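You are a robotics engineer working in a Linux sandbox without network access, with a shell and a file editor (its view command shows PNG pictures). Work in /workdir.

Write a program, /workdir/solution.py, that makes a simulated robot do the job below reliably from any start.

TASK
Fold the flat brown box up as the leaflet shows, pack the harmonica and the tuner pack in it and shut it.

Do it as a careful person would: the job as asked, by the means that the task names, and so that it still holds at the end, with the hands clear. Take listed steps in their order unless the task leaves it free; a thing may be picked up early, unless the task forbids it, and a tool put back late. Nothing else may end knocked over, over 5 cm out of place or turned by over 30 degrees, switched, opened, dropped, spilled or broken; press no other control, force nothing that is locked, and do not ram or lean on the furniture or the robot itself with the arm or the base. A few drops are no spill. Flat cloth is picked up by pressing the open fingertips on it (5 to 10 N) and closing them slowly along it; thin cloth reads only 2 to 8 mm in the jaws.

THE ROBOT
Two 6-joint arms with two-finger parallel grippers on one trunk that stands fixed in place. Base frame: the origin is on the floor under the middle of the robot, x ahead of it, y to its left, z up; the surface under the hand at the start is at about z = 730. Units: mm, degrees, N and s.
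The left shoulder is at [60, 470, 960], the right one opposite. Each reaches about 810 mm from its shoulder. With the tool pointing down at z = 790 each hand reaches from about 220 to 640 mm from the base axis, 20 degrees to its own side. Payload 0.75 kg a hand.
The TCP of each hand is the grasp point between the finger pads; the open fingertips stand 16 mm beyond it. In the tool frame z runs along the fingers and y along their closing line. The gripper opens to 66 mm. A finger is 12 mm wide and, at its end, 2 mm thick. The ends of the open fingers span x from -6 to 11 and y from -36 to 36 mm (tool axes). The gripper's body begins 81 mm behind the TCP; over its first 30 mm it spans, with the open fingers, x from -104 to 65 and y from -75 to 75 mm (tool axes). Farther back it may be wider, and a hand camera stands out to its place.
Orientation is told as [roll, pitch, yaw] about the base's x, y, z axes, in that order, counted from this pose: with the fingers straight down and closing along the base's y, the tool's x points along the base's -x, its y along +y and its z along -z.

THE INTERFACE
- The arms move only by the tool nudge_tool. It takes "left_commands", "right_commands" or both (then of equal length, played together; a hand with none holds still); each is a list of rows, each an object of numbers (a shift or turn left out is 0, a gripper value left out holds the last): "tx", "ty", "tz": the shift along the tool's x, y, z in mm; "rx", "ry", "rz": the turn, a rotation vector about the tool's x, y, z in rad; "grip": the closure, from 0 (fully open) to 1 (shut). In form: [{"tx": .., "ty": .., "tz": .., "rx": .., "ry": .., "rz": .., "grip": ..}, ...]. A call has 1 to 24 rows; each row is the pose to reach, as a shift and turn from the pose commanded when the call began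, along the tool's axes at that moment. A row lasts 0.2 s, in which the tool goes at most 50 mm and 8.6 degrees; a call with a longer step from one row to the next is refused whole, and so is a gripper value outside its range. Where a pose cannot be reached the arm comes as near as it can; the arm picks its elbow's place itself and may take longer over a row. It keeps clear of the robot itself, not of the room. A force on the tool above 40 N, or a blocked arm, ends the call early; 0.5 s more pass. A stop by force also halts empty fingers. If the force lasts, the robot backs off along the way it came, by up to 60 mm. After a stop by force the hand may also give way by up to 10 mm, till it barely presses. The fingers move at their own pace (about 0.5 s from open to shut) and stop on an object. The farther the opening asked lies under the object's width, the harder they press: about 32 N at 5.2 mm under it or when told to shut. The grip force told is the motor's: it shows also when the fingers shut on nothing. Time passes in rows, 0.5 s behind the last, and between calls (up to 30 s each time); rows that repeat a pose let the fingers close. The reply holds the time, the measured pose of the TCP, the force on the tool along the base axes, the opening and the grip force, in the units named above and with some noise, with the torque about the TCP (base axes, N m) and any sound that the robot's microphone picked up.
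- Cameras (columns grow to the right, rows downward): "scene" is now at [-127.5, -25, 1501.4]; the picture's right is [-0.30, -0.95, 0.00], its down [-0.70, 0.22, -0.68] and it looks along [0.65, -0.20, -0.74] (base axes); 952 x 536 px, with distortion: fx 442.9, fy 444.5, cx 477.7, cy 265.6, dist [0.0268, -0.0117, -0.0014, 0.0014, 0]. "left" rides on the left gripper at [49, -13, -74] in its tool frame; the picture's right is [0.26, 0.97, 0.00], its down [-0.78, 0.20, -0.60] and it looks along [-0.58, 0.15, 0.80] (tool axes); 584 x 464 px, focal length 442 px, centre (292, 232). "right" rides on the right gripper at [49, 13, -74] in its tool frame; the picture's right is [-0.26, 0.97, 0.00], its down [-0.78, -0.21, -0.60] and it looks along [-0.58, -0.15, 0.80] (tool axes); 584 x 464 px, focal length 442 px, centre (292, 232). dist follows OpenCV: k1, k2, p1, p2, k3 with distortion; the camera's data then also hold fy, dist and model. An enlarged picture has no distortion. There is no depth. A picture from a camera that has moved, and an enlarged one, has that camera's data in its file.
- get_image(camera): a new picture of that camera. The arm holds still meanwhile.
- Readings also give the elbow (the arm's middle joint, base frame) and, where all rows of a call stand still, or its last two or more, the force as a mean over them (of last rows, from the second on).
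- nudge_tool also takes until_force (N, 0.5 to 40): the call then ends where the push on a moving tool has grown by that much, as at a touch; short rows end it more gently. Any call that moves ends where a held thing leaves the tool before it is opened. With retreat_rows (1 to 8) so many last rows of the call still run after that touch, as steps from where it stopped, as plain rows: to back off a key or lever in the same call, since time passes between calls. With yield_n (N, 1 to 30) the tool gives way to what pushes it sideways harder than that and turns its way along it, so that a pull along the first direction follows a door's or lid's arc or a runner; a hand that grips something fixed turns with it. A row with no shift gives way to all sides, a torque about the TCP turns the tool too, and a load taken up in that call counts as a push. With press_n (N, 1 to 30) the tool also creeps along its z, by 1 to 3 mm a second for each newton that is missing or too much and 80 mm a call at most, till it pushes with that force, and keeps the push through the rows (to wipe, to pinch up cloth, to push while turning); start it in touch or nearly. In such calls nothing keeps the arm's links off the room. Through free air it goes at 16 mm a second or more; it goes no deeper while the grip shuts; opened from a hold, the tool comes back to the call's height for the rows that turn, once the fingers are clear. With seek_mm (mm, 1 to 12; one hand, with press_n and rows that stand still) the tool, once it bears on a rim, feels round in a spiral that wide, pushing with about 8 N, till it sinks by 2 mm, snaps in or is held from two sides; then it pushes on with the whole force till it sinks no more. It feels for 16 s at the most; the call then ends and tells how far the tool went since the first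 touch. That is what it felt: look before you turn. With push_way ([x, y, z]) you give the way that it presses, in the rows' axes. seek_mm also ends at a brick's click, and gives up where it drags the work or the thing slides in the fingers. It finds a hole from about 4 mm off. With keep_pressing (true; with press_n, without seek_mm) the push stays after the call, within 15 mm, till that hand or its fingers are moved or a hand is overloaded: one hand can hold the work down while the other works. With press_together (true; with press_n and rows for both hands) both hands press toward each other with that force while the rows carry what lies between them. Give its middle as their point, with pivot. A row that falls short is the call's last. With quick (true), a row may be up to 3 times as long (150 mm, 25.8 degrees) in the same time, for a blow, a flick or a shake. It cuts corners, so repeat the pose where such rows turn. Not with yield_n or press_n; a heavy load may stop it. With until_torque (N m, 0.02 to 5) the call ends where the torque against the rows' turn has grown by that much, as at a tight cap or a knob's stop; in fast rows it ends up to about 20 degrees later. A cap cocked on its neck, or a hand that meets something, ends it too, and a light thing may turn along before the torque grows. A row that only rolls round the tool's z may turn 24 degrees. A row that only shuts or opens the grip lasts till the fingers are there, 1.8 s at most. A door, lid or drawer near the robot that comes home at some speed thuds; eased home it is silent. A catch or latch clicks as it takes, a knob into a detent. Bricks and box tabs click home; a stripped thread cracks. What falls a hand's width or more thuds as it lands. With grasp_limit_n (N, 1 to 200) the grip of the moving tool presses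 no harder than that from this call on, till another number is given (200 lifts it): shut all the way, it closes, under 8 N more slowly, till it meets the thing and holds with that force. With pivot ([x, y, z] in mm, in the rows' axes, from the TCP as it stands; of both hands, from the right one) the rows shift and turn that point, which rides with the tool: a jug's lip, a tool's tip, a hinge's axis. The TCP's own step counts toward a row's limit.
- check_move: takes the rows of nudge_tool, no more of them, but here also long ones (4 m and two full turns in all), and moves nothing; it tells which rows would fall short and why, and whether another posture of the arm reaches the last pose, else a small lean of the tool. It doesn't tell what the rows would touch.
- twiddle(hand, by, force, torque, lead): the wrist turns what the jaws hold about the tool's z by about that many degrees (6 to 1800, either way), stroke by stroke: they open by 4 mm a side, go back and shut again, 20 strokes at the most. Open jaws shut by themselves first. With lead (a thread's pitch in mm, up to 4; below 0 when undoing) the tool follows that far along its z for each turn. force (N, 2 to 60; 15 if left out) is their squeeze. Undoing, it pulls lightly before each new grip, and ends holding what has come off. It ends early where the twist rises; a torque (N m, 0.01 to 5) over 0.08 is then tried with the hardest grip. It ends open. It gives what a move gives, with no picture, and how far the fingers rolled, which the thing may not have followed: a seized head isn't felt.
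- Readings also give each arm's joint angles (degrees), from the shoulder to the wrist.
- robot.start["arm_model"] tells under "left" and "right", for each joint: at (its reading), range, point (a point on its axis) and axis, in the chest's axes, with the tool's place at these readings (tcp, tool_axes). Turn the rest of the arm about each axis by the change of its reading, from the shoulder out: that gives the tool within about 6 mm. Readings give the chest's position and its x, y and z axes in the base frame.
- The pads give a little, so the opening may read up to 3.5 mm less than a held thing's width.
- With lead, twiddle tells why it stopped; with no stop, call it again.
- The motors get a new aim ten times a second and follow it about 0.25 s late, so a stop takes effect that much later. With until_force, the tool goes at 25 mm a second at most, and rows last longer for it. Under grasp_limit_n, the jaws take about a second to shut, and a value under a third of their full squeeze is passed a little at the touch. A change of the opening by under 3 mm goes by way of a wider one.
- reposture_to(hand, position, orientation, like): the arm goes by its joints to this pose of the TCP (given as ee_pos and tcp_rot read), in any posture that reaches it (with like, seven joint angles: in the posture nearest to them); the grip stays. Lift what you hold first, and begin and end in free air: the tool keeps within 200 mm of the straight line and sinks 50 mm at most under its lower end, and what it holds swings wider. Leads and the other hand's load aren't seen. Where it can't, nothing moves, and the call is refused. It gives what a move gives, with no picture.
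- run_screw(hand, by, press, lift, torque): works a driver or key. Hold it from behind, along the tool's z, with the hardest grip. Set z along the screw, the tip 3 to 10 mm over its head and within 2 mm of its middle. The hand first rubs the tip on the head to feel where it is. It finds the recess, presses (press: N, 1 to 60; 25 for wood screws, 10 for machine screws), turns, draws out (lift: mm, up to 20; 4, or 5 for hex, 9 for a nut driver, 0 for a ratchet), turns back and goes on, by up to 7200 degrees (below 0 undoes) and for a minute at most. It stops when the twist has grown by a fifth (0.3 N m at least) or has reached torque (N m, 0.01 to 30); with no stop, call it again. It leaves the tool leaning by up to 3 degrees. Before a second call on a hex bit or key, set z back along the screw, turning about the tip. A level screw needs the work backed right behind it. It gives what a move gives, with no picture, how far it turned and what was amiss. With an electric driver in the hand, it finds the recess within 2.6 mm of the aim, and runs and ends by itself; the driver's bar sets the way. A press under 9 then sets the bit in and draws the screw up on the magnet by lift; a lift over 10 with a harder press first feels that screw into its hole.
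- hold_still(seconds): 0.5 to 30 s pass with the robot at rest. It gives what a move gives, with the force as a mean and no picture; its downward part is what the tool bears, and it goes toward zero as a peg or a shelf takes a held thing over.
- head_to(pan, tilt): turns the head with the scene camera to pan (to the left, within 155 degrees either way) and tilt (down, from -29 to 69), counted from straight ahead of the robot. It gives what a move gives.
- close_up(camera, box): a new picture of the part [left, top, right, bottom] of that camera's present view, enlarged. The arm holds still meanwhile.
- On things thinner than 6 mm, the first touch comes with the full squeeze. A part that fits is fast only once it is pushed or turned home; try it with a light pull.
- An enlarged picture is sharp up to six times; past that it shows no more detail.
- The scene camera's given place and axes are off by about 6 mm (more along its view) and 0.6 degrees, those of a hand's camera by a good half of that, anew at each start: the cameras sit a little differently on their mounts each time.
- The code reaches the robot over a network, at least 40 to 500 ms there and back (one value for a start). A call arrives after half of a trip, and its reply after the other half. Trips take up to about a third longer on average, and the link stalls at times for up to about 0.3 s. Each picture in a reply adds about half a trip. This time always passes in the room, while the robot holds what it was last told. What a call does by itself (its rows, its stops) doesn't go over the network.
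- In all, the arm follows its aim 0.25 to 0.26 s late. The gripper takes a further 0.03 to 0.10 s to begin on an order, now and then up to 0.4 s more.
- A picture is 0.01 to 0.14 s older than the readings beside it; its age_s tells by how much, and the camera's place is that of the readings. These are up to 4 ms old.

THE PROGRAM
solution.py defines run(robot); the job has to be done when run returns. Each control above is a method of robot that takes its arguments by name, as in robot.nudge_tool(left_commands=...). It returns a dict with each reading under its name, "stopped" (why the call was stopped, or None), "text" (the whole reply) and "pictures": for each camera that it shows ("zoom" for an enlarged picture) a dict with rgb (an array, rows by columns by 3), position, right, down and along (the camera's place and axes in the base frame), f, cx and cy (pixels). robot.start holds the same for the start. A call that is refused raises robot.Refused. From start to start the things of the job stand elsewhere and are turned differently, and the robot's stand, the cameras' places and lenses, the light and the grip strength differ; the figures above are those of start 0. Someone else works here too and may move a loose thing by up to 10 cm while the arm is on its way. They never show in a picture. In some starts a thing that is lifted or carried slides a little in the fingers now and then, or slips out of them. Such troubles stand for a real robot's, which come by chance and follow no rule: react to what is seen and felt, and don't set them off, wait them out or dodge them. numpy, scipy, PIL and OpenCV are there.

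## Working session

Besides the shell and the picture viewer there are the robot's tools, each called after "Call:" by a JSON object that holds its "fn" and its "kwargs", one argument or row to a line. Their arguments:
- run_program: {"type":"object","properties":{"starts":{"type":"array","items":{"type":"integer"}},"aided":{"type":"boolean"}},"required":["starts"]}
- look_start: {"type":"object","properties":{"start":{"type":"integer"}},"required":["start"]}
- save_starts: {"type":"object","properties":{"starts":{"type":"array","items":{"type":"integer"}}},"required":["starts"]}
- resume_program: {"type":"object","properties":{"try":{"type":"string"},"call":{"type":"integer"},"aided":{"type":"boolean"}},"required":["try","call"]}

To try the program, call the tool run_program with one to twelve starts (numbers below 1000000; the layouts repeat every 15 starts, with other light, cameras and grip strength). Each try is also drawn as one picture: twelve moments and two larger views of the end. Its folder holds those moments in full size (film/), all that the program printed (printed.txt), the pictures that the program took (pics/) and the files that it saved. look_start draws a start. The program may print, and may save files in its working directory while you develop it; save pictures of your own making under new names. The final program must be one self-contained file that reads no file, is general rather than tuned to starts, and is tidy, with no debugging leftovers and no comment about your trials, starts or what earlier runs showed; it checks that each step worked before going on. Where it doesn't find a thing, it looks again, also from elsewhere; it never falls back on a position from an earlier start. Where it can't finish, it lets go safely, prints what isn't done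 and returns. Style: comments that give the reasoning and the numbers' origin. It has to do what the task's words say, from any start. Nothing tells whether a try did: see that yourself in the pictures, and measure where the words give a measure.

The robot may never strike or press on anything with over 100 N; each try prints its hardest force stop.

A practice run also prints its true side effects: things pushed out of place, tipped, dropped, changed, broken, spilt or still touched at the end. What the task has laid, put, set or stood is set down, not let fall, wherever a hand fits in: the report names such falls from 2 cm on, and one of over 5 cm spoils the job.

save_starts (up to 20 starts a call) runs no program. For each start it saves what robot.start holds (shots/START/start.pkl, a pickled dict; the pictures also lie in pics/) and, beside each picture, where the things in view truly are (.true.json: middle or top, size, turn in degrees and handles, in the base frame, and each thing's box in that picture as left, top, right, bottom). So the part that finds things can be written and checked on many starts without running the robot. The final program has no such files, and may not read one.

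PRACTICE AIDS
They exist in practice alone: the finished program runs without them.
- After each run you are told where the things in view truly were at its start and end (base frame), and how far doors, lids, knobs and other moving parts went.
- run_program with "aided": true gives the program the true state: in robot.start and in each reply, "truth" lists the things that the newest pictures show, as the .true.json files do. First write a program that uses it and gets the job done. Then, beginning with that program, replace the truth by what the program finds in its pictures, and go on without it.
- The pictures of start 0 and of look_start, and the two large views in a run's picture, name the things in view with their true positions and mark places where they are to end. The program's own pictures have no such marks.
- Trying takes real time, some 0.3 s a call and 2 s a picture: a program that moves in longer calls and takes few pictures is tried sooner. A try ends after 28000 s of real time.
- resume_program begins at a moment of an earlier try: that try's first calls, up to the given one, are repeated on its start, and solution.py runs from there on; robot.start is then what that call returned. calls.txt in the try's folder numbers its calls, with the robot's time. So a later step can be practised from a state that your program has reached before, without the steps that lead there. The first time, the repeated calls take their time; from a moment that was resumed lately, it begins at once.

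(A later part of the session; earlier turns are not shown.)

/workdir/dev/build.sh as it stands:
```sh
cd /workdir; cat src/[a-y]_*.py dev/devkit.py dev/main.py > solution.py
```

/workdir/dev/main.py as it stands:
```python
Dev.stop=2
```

```bash
cd /workdir; cat dev/devkit.py dev/env.py dev/mc.py dev/vw.py dev/ed.py; grep -h -i "skim\|short" runs/043_*/log.txt
```

```text
import pickle,copy,time,itertools,builtins
def print(*a):
    if Dev.dry: return builtins.print(*a)
    with open('log.txt','a') as fh: builtins.print(*a,file=fh)
np.set_printoptions(precision=1,suppress=True,linewidth=170)
NAMES={'left side':('side',1),'right side':('side',-1),'left front ear':('front ear',1),'right front ear':('front ear',-1),'left back ear':('back ear',1),'right back ear':('back ear',-1),'left lid wing':('wing',1),'right lid wing':('wing',-1),'front wall':'front','wall top':'top','inner wall':'inner','back wall':'back','lid':'lid','lid flap':'flap','':'floor'}
def short(k): return k if isinstance(k,str) else k[0].replace('front ','f').replace('back ','b')+'+-'[k[1]<0]
class Dev: shown={}; n=0; tr={}; dry=False; gauge=None; log=[]; step=-1; share=0; seen_at=0; view=None; notes=None; fallback=True; sees=True; resume=None; stop=99
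_call=Rig.call
def call(self,name,**k):
    r=_call(self,name,**k); Dev.n+=1
    for t in r.get('truth',[]):
        n=t['name'].replace('flat brown box','').strip(); Dev.tr[NAMES.get(n,n)]=(Dev.n,t)
    if r.get('stopped'): print('STOP',Dev.n,r['stopped'][:150])
    for l in r.get('text','').split('\n'):
        if 'heard' in l.lower() or 'short' in l: print('   #',Dev.n,l[:200])
    return r
Rig.call=call
_view=Eyes.view
def view(self,camera,picture):
    v=Dev.view=_view(self,camera,picture); v.n=Dev.n; v.raw={k:x for k,x in picture.items() if k!='rgb'}; return v
Eyes.view=view
def say(*a): print(*a)
def note(o,x): Dev.notes=x
def record(kind,**k):
    v=Dev.view
    Dev.log.append(dict(kind=kind,step=Dev.step,n=v.n,camera=v.camera,raw=v.raw,arms=v.arms,pose=v.pose,gauge=Dev.gauge,truth={n:t for n,(c,t) in Dev.tr.items() if c==v.n},**k))
    pickle.dump(Dev.log,open('log.pkl','wb'))
def true_pose():
    k,t=Dev.tr['floor']; c=np.array(t['centre'][:2],float); yaw=t['yaw']%360-180; num=den=0
    for n,(kk,u) in Dev.tr.items():
        if kk==k and n in('lid','flap','inner','front','back'):
            d=np.array(u['centre'][:2])-c
            if abs(d[1])>60: num+=-d[0]*d[1]; den+=d[1]**2
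    if den>2e4: yaw=np.clip(np.degrees(num/den),yaw-.5,yaw+.5)
    return np.r_[c,yaw]
def calibrated(job,views):
    if Dev.dry: return
    if 'floor' in Dev.tr: Dev.gauge=np.r_[job.box.p[:2],job.box.yaw]-true_pose()
    print('calibrated: gauge',Dev.gauge,'heights',np.array([a.height for a in job.rig.arms.values()]),'board',job.board and (round((job.box.R.T@(job.board.p-job.box.p))[0],1),round(job.board.yaw-job.box.yaw,1)))
    pickle.dump([(v.camera,v.n,v.raw,v.arms) for v in views],open('survey.pkl','wb'))
def checked_look(share):
    Dev.share=share
    if Dev.step==0: print('blank %.2f'%share)
    return 1 if Dev.fallback and Dev.gauge is not None else share
def state(job):
    rig,box=job.rig,job.box; o=[]
    for h in HANDS:
        p,R=rig.tip(h); g=rig.arms[h].tip()[0]
        o.append('%s%s e%s F%s g%.0f'%(h[0].upper(),np.round(box.R.T@(p-box.p)).astype(int),np.round(p-g).astype(int),np.round(rig.reading[h+'_ft_force']).astype(int),rig.gap(h)))
    return ' '.join(o).replace('  ',' ').replace('[ ','[')
def changes(job):
    o=[]
    for n,(k,t) in Dev.tr.items():
        if 'now' in t and k==Dev.n and abs(t['now']-Dev.shown.get(n,0))>=2:
            Dev.shown[n]=t['now']; o.append('%s %.0f'%(short(n),t['now']))
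    return ', '.join(o)
def off(job):
    if Dev.gauge is None or Dev.tr['floor'][0]!=Dev.n: return None
    return np.r_[job.box.p[:2],job.box.yaw]-true_pose()-Dev.gauge
def see(job,tag,at=(0,0,20),half=200):
    if Dev.dry or not (Dev.sees or tag=='trouble'): return
    job.eyes.scene(np.array([job.box.p+at]),half*.75)
    print('  %d %s:'%(Dev.n,tag),state(job),'|',off(job),Dev.tr['floor'][1]['tilt'] if Dev.tr else '',changes(job))
_look=Job.look
def look(job,*scans):
    if Dev.dry: return
    box=job.box; before=(box.p.copy(),box.yaw,dict(box.angles)); r=None
    try: _look(job,*scans)
    except Trouble as e: r=e
    record('look',before=before,scans=scans,locked=set(job.locked),after=(box.p.copy(),box.yaw,dict(box.angles)))
    e=off(job); bad={}
    for n,(k,t) in Dev.tr.items():
        if k==Dev.n and 'now' in t and n not in job.locked and abs(t['now']-box.angles[n])>(3 if n in('back','lid') else 7): bad[n]=t['now']
    print(' %d look %.2f moved %s err %s'%(Dev.n,Dev.share,np.r_[box.R.T@(box.p-before[0])][:2],e),' '.join('%s=%.0f'%(short(s[0]),box.angles[s[0]]) for s in scans),'|',changes(job),
          ('| WRONG '+' '.join('%s %.0f/%.0f'%(short(n),box.angles[n],a) for n,a in bad.items())) if bad else '')
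    if Dev.fallback:
        if e is not None and (np.abs(e[:2]).max()>2.5 or abs(e[2])>1.3): print('   POSE FROM TRUTH'); box.put(*(true_pose()+Dev.gauge))
        box.angles.update({n:a for n,a in bad.items() if box.angles[n] or abs(a)>10 or n in [s[0] for s in scans]})
    if r: raise r
Job.look=look
def checked_item(job,name,place):
    if Dev.dry: t=Dev.T[name]; Dev.items.pop(name[:5],0); return np.r_[t['centre'][:2],t['yaw']]
    record('item',name=name,board=(job.board.p,job.board.yaw))
    if name not in Dev.tr: print(' %d item'%Dev.n,name,place); return place
    k,t=Dev.tr[name]; true=np.r_[t['centre'][:2],t['yaw']]+Dev.gauge
    e=None if place is None else np.r_[place[:2]-true[:2],(place[2]-true[2]+90)%180-90]
    print(' %d item'%Dev.n,name,Dev.view.camera,'err',e,'res',np.array(sorted(f[0] for f in Dev.notes)[:3]),'in box',job.box.R.T@(np.r_[true[:2],t['centre'][2]]-job.box.p),t['yaw'],t['tilt'],'' if k==Dev.n else 'old')
    return true if Dev.fallback and k==Dev.n and (e is None or np.abs(e).max()>6) else place
def stage(what,job):
    Dev.step+=1
    if Dev.dry: return Dev.stage('%d'%Dev.step)
    d=dict(arms={h:a.__dict__ for h,a in job.rig.arms.items()},box=job.box.__dict__,job={k:getattr(v,'__dict__',v) for k,v in job.__dict__.items() if k not in('rig','box','eyes')},
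           errors=job.eyes.errors,dev={k:getattr(Dev,k) for k in('n','tr','gauge','shown')})
    pickle.dump(d,open('state_%d.pkl'%Dev.step,'wb')); print('== %d %s: call %d t %.0f'%(Dev.step,what,Dev.n,job.rig.reading['t']))
def resumed(job):
    if Dev.resume is None: Dev.step=Dev.dry-1; return itertools.islice(job.steps(),int(Dev.dry),Dev.stop)
    run,k=Dev.resume; d=pickle.load(open('/workdir/runs/%s/state_%d.pkl'%(run,k),'rb')); job.box.__dict__.update(d['box']); job.__dict__.update(d['job'])
    job.board=Box(0,0,0); job.board.__dict__.update(d['job']['board']); job.eyes.errors=d['errors']
    for h,a in d['arms'].items(): job.rig.arms[h].__dict__.update(a)
    d['dev']['n']+=Dev.n
    for kk,v in d['dev'].items(): setattr(Dev,kk,v)
    Dev.step=k-1
    return itertools.islice(job.steps(),k,Dev.stop)
import sys,glob,json,pickle,time,os
exec(''.join(open(f).read() for f in sorted(glob.glob('/workdir/src/[a-y]_*.py'))))
np.set_printoptions(precision=2,suppress=True,linewidth=170)
from PIL import Image
def pic(path):
    d=json.load(open(path[:-3]+'json')); d['rgb']=np.array(Image.open(path).convert('RGB')); return d
def draw(view,uv,found=None,ok=None,fl=None,im=None,s=1):
    im=view.rgb.astype(np.uint8).copy() if im is None else im
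    if s!=1 and im.shape[0]==view.rgb.shape[0]: im=cv2.resize(im,None,fx=s,fy=s,interpolation=cv2.INTER_CUBIC)
    for i,q in enumerate(uv):
        c=(255,0,0) if ok is not None and not ok[i] else (0,255,255) if fl is not None and fl[i] else (0,255,0)
        if np.abs(q).max()<5000: cv2.circle(im,tuple(int(v) for v in (q+.5)*s),2,c,-1)
    return im
def note(*a): pass
def pics_of(run):
    run='/workdir/runs/'+run
    calls=[int(l.split()[0]) for l in open(run+'/calls.txt') if l.split() and l.split()[-1] in('close_up','get_image')]
    fs=sorted((f for f in glob.glob(run+'/pics/*.png') if not os.path.basename(f).startswith('000_')),key=lambda f:int(os.path.basename(f).split('_')[0]))
    return dict(zip(calls[-len(fs):],fs))
def logs(run):
    P=pics_of(run)
    for l in pickle.load(open('/workdir/runs/'+run+'/log.pkl','rb')):
        if l['n'] not in P: continue
        v=View(l['camera'],dict(l['raw'],rgb=np.array(Image.open(P[l['n']]).convert('RGB'))),l['arms']); v.pose=l['pose']; l['view']=v; l['run']=run
        yield l
def mont(ims,cols,w,names=None,ar=.565):
    out=[]
    for i,im in enumerate(ims):
        h=int(w*ar); s=min(w/im.shape[1],h/im.shape[0]); im=cv2.resize(im,None,fx=s,fy=s,interpolation=cv2.INTER_AREA if s<1 else cv2.INTER_CUBIC)
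        c=np.zeros((h,w,3),np.uint8); c[:min(h,im.shape[0]),:min(w,im.shape[1])]=im[:h,:w]
        if names: cv2.putText(c,str(names[i]),(4,16),0,0.55,(255,255,0),2)
        out.append(c)
    while len(out)%cols: out.append(np.zeros_like(out[0]))
    Image.fromarray(np.vstack([np.hstack(out[i:i+cols]) for i in range(0,len(out),cols)])).save('/workdir/pics/m.png')
exec(open('/workdir/dev/env.py').read())
# mc.py cols width run call call ... [run call ...]
ims=[];names=[]
for a in sys.argv[3:]:
    if '_' in a: run=a; P=pics_of(a)
    else: ims.append(np.array(Image.open(P[int(a)]).convert('RGB'))); names.append(run[4:]+' '+a)
mont(ims,int(sys.argv[1]),int(sys.argv[2]),names,.62)
exec(open('/workdir/dev/env.py').read())
# vw.py run call ... : draws the outline at the true angles, or the item masks
ims=[];names=[]
for a in sys.argv[3:]:
    if '_' in a: L={l['n']:l for l in logs(a)}; continue
    l=L[int(a)]; v=l['view']; names.append(a)
    if l['kind']=='look':
        b=Box(*l['after'][0][:2],l['after'][1]); b.angles.update(l['after'][2]); b.angles.update({n:t['now'] for n,t in l['truth'].items() if 'now' in t})
        o=Outline(b,v); uv,al,nr=v.project(*o.pieces(b)); s=v.scale(b.p); f,ok=v.find(uv,al,nr,o.fluted,2*s,.8*s)
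        ims.append(draw(v,uv,f,ok,o.fluted))
    else:
        rgb = cv2.GaussianBlur(v.rgb, (0, 0), 1); level = rgb.sum(2)
        red, green, blue = np.moveaxis(rgb / np.median(rgb[level < np.percentile(level, 35)], 0), 2, 0)
        m=(blue > 1.6) & (red < 1.25 * blue) if l['name']=='harmonica' else (red > 1.3) & (green < 0.7 * red) & (blue < 0.45 * red)
        im=v.rgb.astype(np.uint8).copy(); cv2.drawContours(im,cv2.findContours(m.astype(np.uint8),cv2.RETR_EXTERNAL,cv2.CHAIN_APPROX_SIMPLE)[0],-1,(0,255,0),1); ims.append(im)
mont(ims,int(sys.argv[1]),int(sys.argv[2]),names,.6)
class F:
    def __init__(s,p): s.p='/workdir/'+p; s.s=open(s.p).read()
    def sub(s,a,b,cnt=1):
        assert a in s.s,a
        s.s=s.s.replace(a,b) if cnt==0 else s.s.replace(a,b,cnt)
    def between(s,a,b,new):
        i=s.s.index(a); j=s.s.index(b,i) if b else len(s.s); s.s=s.s[:i]+new+s.s[j:]
    def __enter__(s): return s
    def __exit__(s,t,*a):
        if t is None: open(s.p,'w').write(s.s)
   skim [57.8  1.6  1.3] [58.   1.6  1.3]
   skim [52.9  0.2  1.1] [57.9  1.4  1.1]
   skim [47.6  0.8 -0. ] [51.2 -0.5 -1. ]
   skim [42.4  0.8 -0.3] [47.4 -0.4  0.9]
   skim [37.4  0.5  0.8] [47.3 -0.5  0.9]
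   skim [34.2 -0.5 -0.4] [41.7 -0.9  0.2]
   skim [31.3  0.4  0.1] [37.4 -0.2  1. ]
   skim [27.6  0.2 -0.2] [33.1 -1.1  1. ]
   skim [24.4 -0.2 -0.2] [28.2 -0.9  0.5]
   skim [21.1  1.  -0.3] [22.7 -1.4 -0.7]
   skim [17.4  0.1 -0.2] [18.7 -1.6  0.4]
   skim [14.2  0.1 -0.1] [14.  -1.7 -0.4]
   skim [12.2 -0.1  1. ] [ 9.8 -2.  -0.4]
   skim [ 8.7  0.4 -0.1] [ 5.5 -2.7  0.5]
   skim [5.2 0.2 0.5] [ 1.7 -2.4 -0.4]
   skim [ 2.   0.1 -0.3] [-0.6 -2.6 -0.4]
   skim [0.4 0.5 0. ] [-0.8 -2.6 -0.4]
short [0.9 4.5]
   skim [57.5  0.7  1.3] [57.7  0.7  1.3]
   skim [57.5  0.4  1.2] [57.8  0.6  1.2]
   skim [51.3  1.8 -0.4] [52.3 -1.   0.4]
   skim [47.6  2.4  0.8] [48.8 -2.2  1. ]
   skim [44.7  2.6  1. ] [44.8 -2.6  0.2]
   skim [39.6  1.7  0.5] [39.8 -2.7  0.5]
   skim [34.1  1.5  0.6] [34.8 -3.   0.3]
   skim [29.1  1.6 -0.1] [29.8 -2.9  0.4]
   skim [24.7  1.2 -0.2] [26.1 -3.8  0.5]
   skim [19.5  1.6 -0.8] [21.9 -2.9 -0.2]
   skim [14.1  1.6  0.2] [17.9 -3.3  0. ]
   skim [9.5 1.2 0.5] [13.6 -3.5 -0.1]
   skim [4.6 1.6 0.2] [ 9.9 -3.2  0.1]
   skim [ 0.4  2.  -0.2] [ 5.7 -3.9  0.6]
   skim [ 0.   1.6 -0.3] [ 2.1 -3.3  0.1]
   skim [-0.4  1.6 -0.3] [-0.2 -3.4 -0.4]
short [5.1 8.4]
   skim [27.6  0.1  1.3] [30.9  0.2  1.3]
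   skim [27.6  0.1  1.1] [31.   0.   1.2]
   skim [24.3  1.1  0.2] [28.1 -1.   0.2]
   skim [21.3  0.6  0.2] [24.9 -1.1  0.5]
   skim [17.4  0.2  1.3] [23.  -1.3  1. ]
   skim [13.   0.2 -0.4] [19.5 -0.8  0.1]
   skim [ 9.6 -0.   0.9] [15.2 -0.2 -0.9]
   skim [ 5.6 -0.1 -0.8] [10.7 -0.3 -0.4]
   skim [ 2.2  0.7 -0.2] [ 6.9 -0.2  0.5]
   skim [-1.   0.5  0.4] [ 3.2 -1.4  0.4]
   skim [-1.1  0.5  0.4] [ 0.7 -0.9 -0.4]
short [3.  5.3]
```

```bash
cd /workdir; echo "Dev.sees=False" > dev/main.py; sh dev/build.sh; python3 -c "import ast;ast.parse(open('solution.py').read())"
```

```text
(no output)
```

Call:
{"fn": "run_program", "kwargs": {
  "starts": [16,17,18,19,20,21],
  "aided": true
}}

```text
start 16: the program ran to its end; ended at 493 s after 243 calls; force stops 2, the hardest at 46 N; side effects: none; picture: runs/044_start16/film.png
truly, at the start (base frame, mm): flat brown box middle [475.0, -1.0, 739.0], turned 179.0 degrees; harmonica middle [468.0, 290.0, 748.0], turned -136.0 degrees; flat brown box inside top [475.0, -3.0, 741.0], turned 179.0 degrees; tuner pack middle [394.0, -478.0, 749.0], turned 5.0 degrees; flat brown box right front ear middle [364.0, 108.0, 739.0], turned to -0.0 degrees (shut 90.0, open 0.0); flat brown box right side middle [362.0, 1.0, 739.0], turned to -0.0 degrees (shut 90.0, open 0.0); flat brown box front wall middle [477.0, 107.0, 739.0], turned to -0.0 degrees (shut 90.0, open 0.0); flat brown box wall top middle [477.0, 137.0, 739.0], turned to -0.0 degrees (shut 90.0, open 0.0); flat brown box inner wall middle [478.0, 167.0, 739.0], turned to -0.0 degrees (shut 90.0, open 0.0); flat brown box right back ear middle [360.0, -107.0, 739.0], turned to 0.0 degrees (shut 90.0, open 0.0); flat brown box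 right lid wing middle [369.0, -214.0, 739.0], turned to 0.0 degrees (shut 90.0, open 0.0); flat brown box back wall middle [473.0, -109.0, 739.0], turned to -0.0 degrees (shut 90.0, open 0.0); flat brown box lid middle [472.0, -212.0, 739.0], turned to 0.0 degrees (shut 90.0, open 0.0); black work board middle [474.0, -79.0, 734.0], turned -91.0 degrees; flat brown box left front ear middle [590.0, 105.0, 739.0], turned to -0.0 degrees (shut 90.0, open 0.0); flat brown box lid flap middle [470.0, -311.0, 739.0], turned to 0.0 degrees (shut 90.0, open 0.0)
truly, at the end (base frame, mm): flat brown box middle [413.0, 12.0, 739.0], turned -179.0 degrees; harmonica middle [450.0, 13.0, 751.0], turned 91.0 degrees; flat brown box wall top middle [412.0, 91.0, 792.0], turned to 93.8 degrees (shut 90.0, open 0.0); flat brown box front wall middle [411.0, 94.0, 766.0], turned to 89.5 degrees (shut 90.0, open 0.0); flat brown box inner wall middle [412.0, 87.0, 766.0], turned to 85.4 degrees (shut 90.0, open 0.0); flat brown box lid flap middle [412.0, 82.0, 764.0], turned to 85.0 degrees (shut 90.0, open 0.0); flat brown box back wall middle [414.0, -70.0, 766.0], turned to 87.8 degrees (shut 90.0, open 0.0); flat brown box right front ear middle [355.0, 90.0, 765.0], turned to 89.6 degrees (shut 90.0, open 0.0); flat brown box lid middle [413.0, 5.0, 789.0], turned to 94.7 degrees (shut 90.0, open 0.0); flat brown box right back ear middle [358.0, -67.0, 765.0], turned to 89.5 degrees (shut 90.0, open 0.0); black work board middle [475.0, -78.0, 734.0], turned -91.0 degrees; flat brown box left lid wing middle [493.0, 9.0, 769.0], turned to 96.1 degrees (shut 90.0, open 0.0); flat brown box left side middle [499.0, 14.0, 766.0], turned to 91.2 degrees (shut 90.0, open 0.0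); flat brown box right lid wing middle [331.0, 6.0, 769.0], turned to 90.4 degrees (shut 90.0, open 0.0); flat brown box right side middle [327.0, 11.0, 766.0], turned to 91.1 degrees (shut 90.0, open 0.0); box leaflet middle [805.0, -77.0, 863.0], turned -90.0 degrees
truly, parts that move: flat brown box right front ear turns from 90 (shut) to 0 (open) degrees: -0 at the start, -26 to 158.9 on the way, 89.6 at the end; flat brown box right side turns from 90 (shut) to 0 (open) degrees: -0 at the start, -0 to 145.6 on the way, 91.1 at the end; flat brown box front wall turns from 90 (shut) to 0 (open) degrees: -0 at the start, -0 to 90.7 on the way, 89.5 at the end; flat brown box wall top turns from 90 (shut) to 0 (open) degrees: -0 at the start, -0 to 97.3 on the way, 93.8 at the end; flat brown box inner wall turns from 90 (shut) to 0 (open) degrees: -0 at the start, -0 to 101.4 on the way, 85.4 at the end; flat brown box right back ear turns from 90 (shut) to 0 (open) degrees: 0 at the start, -25.9 to 160.7 on the way, 89.5 at the end; flat brown box right lid wing turns from 90 (shut) to 0 (open) degrees: 0 at the start, 0 to 158.8 on the way, 90.4 at the end; flat brown box back wall turns from 90 (shut) to 0 (open) degrees: -0 at the start, -4.6 to 90.5 on the way, 87.8 at the end

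start 17: the program ran to its end; ended at 401 s after 256 calls; force stops 3, the hardest at 47 N; side effects: none; picture: runs/044_start17/film.png
truly, at the start (base frame, mm): flat brown box middle [373.0, 66.0, 739.0], turned 180.0 degrees; harmonica middle [333.0, 319.0, 748.0], turned 131.0 degrees; flat brown box inside top [373.0, 64.0, 741.0], turned 180.0 degrees; tuner pack middle [411.0, -335.0, 749.0], turned -72.0 degrees; flat brown box lid middle [372.0, -146.0, 739.0], turned to 0.0 degrees (shut 90.0, open 0.0); flat brown box left lid wing middle [475.0, -149.0, 739.0], turned to 0.0 degrees (shut 90.0, open 0.0); flat brown box lid flap middle [372.0, -244.0, 739.0], turned to 0.0 degrees (shut 90.0, open 0.0); flat brown box back wall middle [373.0, -43.0, 739.0], turned to -0.0 degrees (shut 90.0, open 0.0); flat brown box right lid wing middle [270.0, -149.0, 739.0], turned to 0.0 degrees (shut 90.0, open 0.0); black work board middle [373.0, -12.0, 734.0], turned -90.0 degrees; flat brown box left back ear middle [486.0, -42.0, 739.0], turned to 0.0 degrees (shut 90.0, open 0.0); flat brown box front wall middle [373.0, 174.0, 739.0], turned to -0.0 degrees (shut 90.0, open 0.0); flat brown box right front ear middle [260.0, 173.0, 739.0], turned to -0.0 degrees (shut 90.0, open 0.0); flat brown box right back ear middle [260.0, -42.0, 739.0], turned to 0.0 degrees (shut 90.0, open 0.0); flat brown box wall top middle [373.0, 204.0, 739.0], turned to -0.0 degrees (shut 90.0, open 0.0); flat brown box inner wall middle [374.0, 233.0, 739.0], turned to -0.0 degrees (shut 90.0, open 0.0)
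truly, at the end (base frame, mm): flat brown box middle [404.0, 82.0, 739.0], turned -177.0 degrees; harmonica middle [333.0, 319.0, 748.0], turned 131.0 degrees; flat brown box inside top [404.0, 80.0, 741.0], turned -177.0 degrees; tuner pack middle [411.0, -335.0, 749.0], turned -72.0 degrees; flat brown box inner wall middle [399.0, 184.0, 795.0], turned to 72.2 degrees (shut 90.0, open 0.0); flat brown box wall top middle [398.0, 205.0, 777.0], turned to 32.8 degrees (shut 90.0, open 0.0); flat brown box left front ear middle [460.0, 165.0, 769.0], turned to 86.6 degrees (shut 90.0, open 0.0); flat brown box front wall middle [399.0, 184.0, 757.0], turned to 40.6 degrees (shut 90.0, open 0.0); flat brown box right front ear middle [342.0, 159.0, 767.0], turned to 88.1 degrees (shut 90.0, open 0.0); flat brown box left side middle [492.0, 86.0, 766.0], turned to 84.8 degrees (shut 90.0, open 0.0); flat brown box left back ear middle [501.0, -21.0, 766.0], turned to -6.6 degrees (shut 90.0, open 0.0); flat brown box lid middle [413.0, -129.0, 740.0], turned to -0.7 degrees (shut 90.0, open 0.0); flat brown box right back ear middle [314.0, -29.0, 766.0], turned to -12.7 degrees (shut 90.0, open 0.0); flat brown box back wall middle [408.0, -26.0, 740.0], turned to 0.5 degrees (shut 90.0, open 0.0); flat brown box right side middle [316.0, 78.0, 766.0], turned to 87.2 degrees (shut 90.0, open 0.0); flat brown box left lid wing middle [515.0, -128.0, 740.0], turned to 0.1 degrees (shut 90.0, open 0.0)
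truly, parts that move: flat brown box lid turns from 90 (shut) to 0 (open) degrees: 0 at the start, -1.1 to 0.1 on the way, -0.7 at the end; flat brown box left lid wing turns from 90 (shut) to 0 (open) degrees: 0 at the start, 0 to 0.1 on the way, 0.1 at the end; flat brown box lid flap turns from 90 (shut) to 0 (open) degrees: 0 at the start, 0 to 0 on the way, -0 at the end; flat brown box back wall turns from 90 (shut) to 0 (open) degrees: -0 at the start, -0.1 to 15.7 on the way, 0.5 at the end; flat brown box right lid wing turns from 90 (shut) to 0 (open) degrees: 0 at the start, 0 to 7 on the way, 1.3 at the end; flat brown box left back ear turns from 90 (shut) to 0 (open) degrees: 0 at the start, -19.4 to 0.1 on the way, -6.6 at the end; flat brown box front wall turns from 90 (shut) to 0 (open) degrees: -0 at the start, -0 to 91.5 on the way, 40.6 at the end; flat brown box right front ear turns from 90 (shut) to 0 (open) degrees: -0 at the start, -27.9 to 161.9 on the way, 88.1 at the end

start 18: the program ran to its end; ended at 246 s after 119 calls; force stops 3, the hardest at 41 N; side effects: none; picture: runs/044_start18/film.png
truly, at the start (base frame, mm): flat brown box middle [456.0, 15.0, 739.0], turned -179.0 degrees; harmonica middle [407.0, 301.0, 748.0], turned 162.0 degrees; flat brown box inside top [456.0, 13.0, 741.0], turned -179.0 degrees; tuner pack middle [517.0, -376.0, 749.0], turned -168.0 degrees; flat brown box right front ear middle [342.0, 121.0, 739.0], turned to -0.0 degrees (shut 90.0, open 0.0); flat brown box right lid wing middle [356.0, -201.0, 739.0], turned to 0.0 degrees (shut 90.0, open 0.0); flat brown box lid middle [459.0, -197.0, 739.0], turned to 0.0 degrees (shut 90.0, open 0.0); flat brown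 box right side middle [343.0, 13.0, 739.0], turned to -0.0 degrees (shut 90.0, open 0.0); flat brown box right back ear middle [345.0, -94.0, 739.0], turned to 0.0 degrees (shut 90.0, open 0.0); flat brown box front wall middle [455.0, 123.0, 739.0], turned to -0.0 degrees (shut 90.0, open 0.0); flat brown box wall top middle [454.0, 153.0, 739.0], turned to -0.0 degrees (shut 90.0, open 0.0); flat brown box inner wall middle [454.0, 182.0, 739.0], turned to -0.0 degrees (shut 90.0, open 0.0); flat brown box lid flap middle [460.0, -295.0, 739.0], turned to 0.0 degrees (shut 90.0, open 0.0); flat brown box back wall middle [458.0, -94.0, 739.0], turned to -0.0 degrees (shut 90.0, open 0.0); black work board middle [457.0, -63.0, 734.0], turned -89.0 degrees; flat brown box left lid wing middle [561.0, -199.0, 739.0], turned to 0.0 degrees (shut 90.0, open 0.0)
truly, at the end (base frame, mm): flat brown box middle [435.0, 16.0, 740.0], turned 176.0 degrees; harmonica middle [407.0, 301.0, 748.0], turned 162.0 degrees; flat brown box inside top [435.0, 15.0, 741.0], turned 176.0 degrees; tuner pack middle [517.0, -376.0, 749.0], turned -168.0 degrees; flat brown box inner wall middle [441.0, 108.0, 798.0], turned to 71.8 degrees (shut 90.0, open 0.0); flat brown box wall top middle [442.0, 132.0, 784.0], turned to 33.6 degrees (shut 90.0, open 0.0); flat brown box front wall middle [441.0, 115.0, 760.0], turned to 50.4 degrees (shut 90.0, open 0.0); flat brown box left front ear middle [500.0, 93.0, 769.0], turned to 86.1 degrees (shut 90.0, open 0.0); flat brown box right front ear middle [381.0, 100.0, 768.0], turned to 86.4 degrees (shut 90.0, open 0.0); flat brown box left back ear middle [520.0, -97.0, 766.0], turned to -6.0 degrees (shut 90.0, open 0.0); flat brown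 box left side middle [524.0, 11.0, 766.0], turned to 84.6 degrees (shut 90.0, open 0.0); flat brown box lid middle [422.0, -195.0, 739.0], turned to 0.1 degrees (shut 90.0, open 0.0); flat brown box right side middle [347.0, 22.0, 766.0], turned to 85.9 degrees (shut 90.0, open 0.0); flat brown box back wall middle [428.0, -92.0, 740.0], turned to -0.1 degrees (shut 90.0, open 0.0); flat brown box left lid wing middle [524.0, -204.0, 740.0], turned to 1.2 degrees (shut 90.0, open 0.0); flat brown box right back ear middle [335.0, -85.0, 766.0], turned to -10.0 degrees (shut 90.0, open 0.0)
truly, parts that move: flat brown box right front ear turns from 90 (shut) to 0 (open) degrees: -0 at the start, -24.6 to 163.1 on the way, 86.4 at the end; flat brown box right lid wing turns from 90 (shut) to 0 (open) degrees: 0 at the start, 0 to 0.1 on the way, 0.1 at the end; flat brown box lid turns from 90 (shut) to 0 (open) degrees: 0 at the start, -0.3 to 0.1 on the way, 0.1 at the end; flat brown box right side turns from 90 (shut) to 0 (open) degrees: -0 at the start, -0 to 145.1 on the way, 85.9 at the end; flat brown box right back ear turns from 90 (shut) to 0 (open) degrees: 0 at the start, -24.5 to 0.1 on the way, -10 at the end; flat brown box front wall turns from 90 (shut) to 0 (open) degrees: -0 at the start, -0 to 91.5 on the way, 50.4 at the end; flat brown box wall top turns from 90 (shut) to 0 (open) degrees: -0 at the start, -0 to 63.2 on the way, 33.6 at the end; flat brown box inner wall turns from 90 (shut) to 0 (open) degrees: -0 at the start, -0.1 to 119.6 on the way, 71.8 at the end

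start 19: the program ran to its end; ended at 421 s after 209 calls; force stops 2, the hardest at 40 N; side effects: none; picture: runs/044_start19/film.png
truly, at the start (base frame, mm): flat brown box middle [430.0, 57.0, 739.0], turned 179.0 degrees; harmonica middle [332.0, 355.0, 748.0], turned 129.0 degrees; flat brown box inside top [430.0, 55.0, 741.0], turned 179.0 degrees; tuner pack middle [339.0, -334.0, 749.0], turned 82.0 degrees; flat brown box right lid wing middle [324.0, -156.0, 739.0], turned to 0.0 degrees (shut 90.0, open 0.0); flat brown box right back ear middle [315.0, -49.0, 739.0], turned to 0.0 degrees (shut 90.0, open 0.0); flat brown box lid middle [426.0, -154.0, 739.0], turned to 0.0 degrees (shut 90.0, open 0.0); flat brown box back wall middle [428.0, -51.0, 739.0], turned to -0.0 degrees (shut 90.0, open 0.0); flat brown box lid flap middle [424.0, -253.0, 739.0], turned to 0.0 degrees (shut 90.0, open 0.0); black work board middle [428.0, -21.0, 734.0], turned -91.0 degrees; flat brown box right side middle [317.0, 59.0, 739.0], turned to -0.0 degrees (shut 90.0, open 0.0); flat brown box right front ear middle [319.0, 166.0, 739.0], turned to -0.0 degrees (shut 90.0, open 0.0); flat brown box left lid wing middle [529.0, -159.0, 739.0], turned to 0.0 degrees (shut 90.0, open 0.0); flat brown box left back ear middle [541.0, -53.0, 739.0], turned to 0.0 degrees (shut 90.0, open 0.0); flat brown box front wall middle [432.0, 165.0, 739.0], turned to -0.0 degrees (shut 90.0, open 0.0); flat brown box wall top middle [432.0, 195.0, 739.0], turned to -0.0 degrees (shut 90.0, open 0.0)
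truly, at the end (base frame, mm): flat brown box middle [382.0, 55.0, 739.0], turned -178.0 degrees; harmonica middle [414.0, 57.0, 751.0], turned 92.0 degrees; flat brown box wall top middle [379.0, 134.0, 793.0], turned to 79.8 degrees (shut 90.0, open 0.0); flat brown box front wall middle [379.0, 137.0, 766.0], turned to 89.6 degrees (shut 90.0, open 0.0); flat brown box inner wall middle [379.0, 130.0, 768.0], turned to 99.4 degrees (shut 90.0, open 0.0); flat brown box lid flap middle [379.0, 125.0, 764.0], turned to 84.9 degrees (shut 90.0, open 0.0); flat brown box back wall middle [386.0, -27.0, 766.0], turned to 87.8 degrees (shut 90.0, open 0.0); flat brown box right front ear middle [322.0, 131.0, 766.0], turned to 89.6 degrees (shut 90.0, open 0.0); flat brown box lid middle [383.0, 48.0, 789.0], turned to 94.7 degrees (shut 90.0, open 0.0); flat brown box left back ear middle [442.0, -21.0, 766.0], turned to 89.5 degrees (shut 90.0, open 0.0); flat brown box right back ear middle [329.0, -26.0, 766.0], turned to 89.5 degrees (shut 90.0, open 0.0); flat brown box left lid wing middle [462.0, 54.0, 769.0], turned to 95.5 degrees (shut 90.0, open 0.0); flat brown box left side middle [468.0, 59.0, 766.0], turned to 90.6 degrees (shut 90.0, open 0.0); black work board middle [429.0, -21.0, 734.0], turned -91.0 degrees; flat brown box right lid wing middle [302.0, 47.0, 769.0], turned to 93.0 degrees (shut 90.0, open 0.0); flat brown box right side middle [296.0, 51.0, 766.0], turned to 90.8 degrees (shut 90.0, open 0.0)
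truly, parts that move: flat brown box right lid wing turns from 90 (shut) to 0 (open) degrees: 0 at the start, 0 to 162.8 on the way, 93 at the end; flat brown box right back ear turns from 90 (shut) to 0 (open) degrees: 0 at the start, -27.4 to 159.6 on the way, 89.5 at the end; flat brown box lid turns from 90 (shut) to 0 (open) degrees: 0 at the start, -0.8 to 94.7 on the way, 94.7 at the end; flat brown box back wall turns from 90 (shut) to 0 (open) degrees: -0 at the start, -2.1 to 90.5 on the way, 87.8 at the end; flat brown box lid flap turns from 90 (shut) to 0 (open) degrees: 0 at the start, -3.9 to 100.6 on the way, 84.9 at the end; flat brown box right side turns from 90 (shut) to 0 (open) degrees: -0 at the start, -0 to 146.1 on the way, 90.8 at the end; flat brown box right front ear turns from 90 (shut) to 0 (open) degrees: -0 at the start, -27.4 to 158.1 on the way, 89.6 at the end; flat brown box left lid wing turns from 90 (shut) to 0 (open) degrees: 0 at the start, 0 to 167.7 on the way, 95.5 at the end

start 20: the program ran to its end; ended at 521 s after 229 calls; force stops 2, the hardest at 44 N; side effects: none; picture: runs/044_start20/film.png
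truly, at the start (base frame, mm): flat brown box middle [336.0, -36.0, 739.0], turned -179.0 degrees; harmonica middle [275.0, 256.0, 748.0], turned 76.0 degrees; flat brown box inside top [336.0, -37.0, 741.0], turned -179.0 degrees; tuner pack middle [362.0, -480.0, 749.0], turned 94.0 degrees; flat brown box front wall middle [334.0, 73.0, 739.0], turned to -0.0 degrees (shut 90.0, open 0.0); flat brown box wall top middle [333.0, 102.0, 739.0], turned to -0.0 degrees (shut 90.0, open 0.0); flat brown box inner wall middle [332.0, 132.0, 739.0], turned to -0.0 degrees (shut 90.0, open 0.0); flat brown box left front ear middle [447.0, 74.0, 739.0], turned to -0.0 degrees (shut 90.0, open 0.0); flat brown box right front ear middle [221.0, 69.0, 739.0], turned to -0.0 degrees (shut 90.0, open 0.0); flat brown box left side middle [450.0, -33.0, 739.0], turned to -0.0 degrees (shut 90.0, open 0.0); flat brown box left lid wing middle [444.0, -248.0, 739.0], turned to 0.0 degrees (shut 90.0, open 0.0); flat brown box lid middle [341.0, -247.0, 739.0], turned to 0.0 degrees (shut 90.0, open 0.0); flat brown box lid flap middle [344.0, -345.0, 739.0], turned to 0.0 degrees (shut 90.0, open 0.0); flat brown box right side middle [223.0, -38.0, 739.0], turned to -0.0 degrees (shut 90.0, open 0.0); black work board middle [338.0, -113.0, 734.0], turned -89.0 degrees; flat brown box back wall middle [339.0, -144.0, 739.0], turned to -0.0 degrees (shut 90.0, open 0.0)
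truly, at the end (base frame, mm): flat brown box middle [394.0, -30.0, 739.0], turned -178.0 degrees; harmonica middle [427.0, -25.0, 751.0], turned 92.0 degrees; flat brown box wall top middle [392.0, 48.0, 792.0], turned to 94.8 degrees (shut 90.0, open 0.0); flat brown box front wall middle [392.0, 52.0, 766.0], turned to 89.5 degrees (shut 90.0, open 0.0); flat brown box inner wall middle [392.0, 44.0, 766.0], turned to 84.4 degrees (shut 90.0, open 0.0); flat brown box lid flap middle [392.0, 40.0, 764.0], turned to 85.0 degrees (shut 90.0, open 0.0); flat brown box back wall middle [397.0, -113.0, 766.0], turned to 87.8 degrees (shut 90.0, open 0.0); flat brown box right front ear middle [335.0, 47.0, 765.0], turned to 89.6 degrees (shut 90.0, open 0.0); flat brown box left back ear middle [453.0, -107.0, 765.0], turned to 89.5 degrees (shut 90.0, open 0.0); flat brown box lid middle [394.0, -37.0, 789.0], turned to 94.7 degrees (shut 90.0, open 0.0); flat brown box right back ear middle [340.0, -110.0, 765.0], turned to 89.5 degrees (shut 90.0, open 0.0); flat brown box left lid wing middle [474.0, -32.0, 769.0], turned to 97.1 degrees (shut 90.0, open 0.0); flat brown box left side middle [480.0, -28.0, 766.0], turned to 91.1 degrees (shut 90.0, open 0.0); black work board middle [339.0, -113.0, 734.0], turned -89.0 degrees; flat brown box right lid wing middle [314.0, -37.0, 769.0], turned to 93.6 degrees (shut 90.0, open 0.0); flat brown box right side middle [308.0, -33.0, 766.0], turned to 91.2 degrees (shut 90.0, open 0.0)
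truly, parts that move: flat brown box front wall turns from 90 (shut) to 0 (open) degrees: -0 at the start, -0 to 90.8 on the way, 89.5 at the end; flat brown box wall top turns from 90 (shut) to 0 (open) degrees: -0 at the start, -0 to 95.8 on the way, 94.8 at the end; flat brown box inner wall turns from 90 (shut) to 0 (open) degrees: -0 at the start, -0 to 101.1 on the way, 84.4 at the end; flat brown box left front ear turns from 90 (shut) to 0 (open) degrees: -0 at the start, -25.1 to 158.7 on the way, 89.6 at the end; flat brown box right front ear turns from 90 (shut) to 0 (open) degrees: -0 at the start, -58.6 to 159.7 on the way, 89.6 at the end; flat brown box left side turns from 90 (shut) to 0 (open) degrees: -0 at the start, -0 to 145.4 on the way, 91.1 at the end; flat brown box left lid wing turns from 90 (shut) to 0 (open) degrees: 0 at the start, 0 to 169.8 on the way, 97.1 at the end; flat brown box lid turns from 90 (shut) to 0 (open) degrees: 0 at the start, -1.1 to 94.7 on the way, 94.7 at the end

start 21: the program ran to its end; ended at 447 s after 196 calls; force stops 0; side effects: none; picture: runs/044_start21/film.png
truly, at the start (base frame, mm): flat brown box middle [475.0, -57.0, 739.0], turned 180.0 degrees; harmonica middle [421.0, 228.0, 748.0], turned -125.0 degrees; flat brown box inside top [475.0, -58.0, 741.0], turned 180.0 degrees; tuner pack middle [396.0, -458.0, 749.0], turned -154.0 degrees; flat brown box right front ear middle [362.0, 52.0, 739.0], turned to -0.0 degrees (shut 90.0, open 0.0); flat brown box inner wall middle [476.0, 111.0, 739.0], turned to -0.0 degrees (shut 90.0, open 0.0); flat brown box wall top middle [476.0, 82.0, 739.0], turned to -0.0 degrees (shut 90.0, open 0.0); flat brown box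 front wall middle [475.0, 52.0, 739.0], turned to -0.0 degrees (shut 90.0, open 0.0); flat brown box right side middle [362.0, -56.0, 739.0], turned to -0.0 degrees (shut 90.0, open 0.0); flat brown box right lid wing middle [371.0, -270.0, 739.0], turned to 0.0 degrees (shut 90.0, open 0.0); flat brown box right back ear middle [361.0, -163.0, 739.0], turned to 0.0 degrees (shut 90.0, open 0.0); flat brown box lid middle [473.0, -268.0, 739.0], turned to 0.0 degrees (shut 90.0, open 0.0); flat brown box back wall middle [474.0, -165.0, 739.0], turned to -0.0 degrees (shut 90.0, open 0.0); flat brown box lid flap middle [473.0, -366.0, 739.0], turned to 0.0 degrees (shut 90.0, open 0.0); flat brown box left front ear middle [588.0, 50.0, 739.0], turned to -0.0 degrees (shut 90.0, open 0.0); black work board middle [474.0, -134.0, 734.0], turned -90.0 degrees
truly, at the end (base frame, mm): flat brown box middle [399.0, -48.0, 739.0], turned -179.0 degrees; harmonica middle [433.0, -49.0, 751.0], turned 91.0 degrees; flat brown box wall top middle [398.0, 30.0, 793.0], turned to 81.4 degrees (shut 90.0, open 0.0); flat brown box front wall middle [398.0, 34.0, 766.0], turned to 89.5 degrees (shut 90.0, open 0.0); flat brown box inner wall middle [398.0, 26.0, 767.0], turned to 97.8 degrees (shut 90.0, open 0.0); flat brown box lid flap middle [398.0, 22.0, 764.0], turned to 85.0 degrees (shut 90.0, open 0.0); flat brown box right front ear middle [342.0, 29.0, 765.0], turned to 89.6 degrees (shut 90.0, open 0.0); flat brown box back wall middle [400.0, -131.0, 766.0], turned to 87.8 degrees (shut 90.0, open 0.0); flat brown box left back ear middle [457.0, -126.0, 765.0], turned to 89.5 degrees (shut 90.0, open 0.0); flat brown box lid middle [399.0, -55.0, 789.0], turned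 to 94.7 degrees (shut 90.0, open 0.0); flat brown box right back ear middle [344.0, -127.0, 765.0], turned to 89.5 degrees (shut 90.0, open 0.0); flat brown box left lid wing middle [479.0, -52.0, 769.0], turned to 97.0 degrees (shut 90.0, open 0.0); flat brown box left side middle [485.0, -47.0, 766.0], turned to 91.3 degrees (shut 90.0, open 0.0); black work board middle [474.0, -134.0, 734.0], turned -90.0 degrees; flat brown box right lid wing middle [318.0, -54.0, 769.0], turned to 92.2 degrees (shut 90.0, open 0.0); flat brown box right side middle [313.0, -49.0, 766.0], turned to 91.0 degrees (shut 90.0, open 0.0)
truly, parts that move: flat brown box right front ear turns from 90 (shut) to 0 (open) degrees: -0 at the start, -23.1 to 159.2 on the way, 89.6 at the end; flat brown box inner wall turns from 90 (shut) to 0 (open) degrees: -0 at the start, -0 to 100.8 on the way, 97.8 at the end; flat brown box wall top turns from 90 (shut) to 0 (open) degrees: -0 at the start, -0 to 96.7 on the way, 81.4 at the end; flat brown box front wall turns from 90 (shut) to 0 (open) degrees: -0 at the start, -0 to 90.6 on the way, 89.5 at the end; flat brown box right side turns from 90 (shut) to 0 (open) degrees: -0 at the start, -0 to 144.6 on the way, 91 at the end; flat brown box right lid wing turns from 90 (shut) to 0 (open) degrees: 0 at the start, 0 to 160.6 on the way, 92.2 at the end; flat brown box right back ear turns from 90 (shut) to 0 (open) degrees: 0 at the start, -23.1 to 160.1 on the way, 89.5 at the end; flat brown box lid turns from 90 (shut) to 0 (open) degrees: 0 at the start, -0.6 to 94.7 on the way, 94.7 at the end
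```

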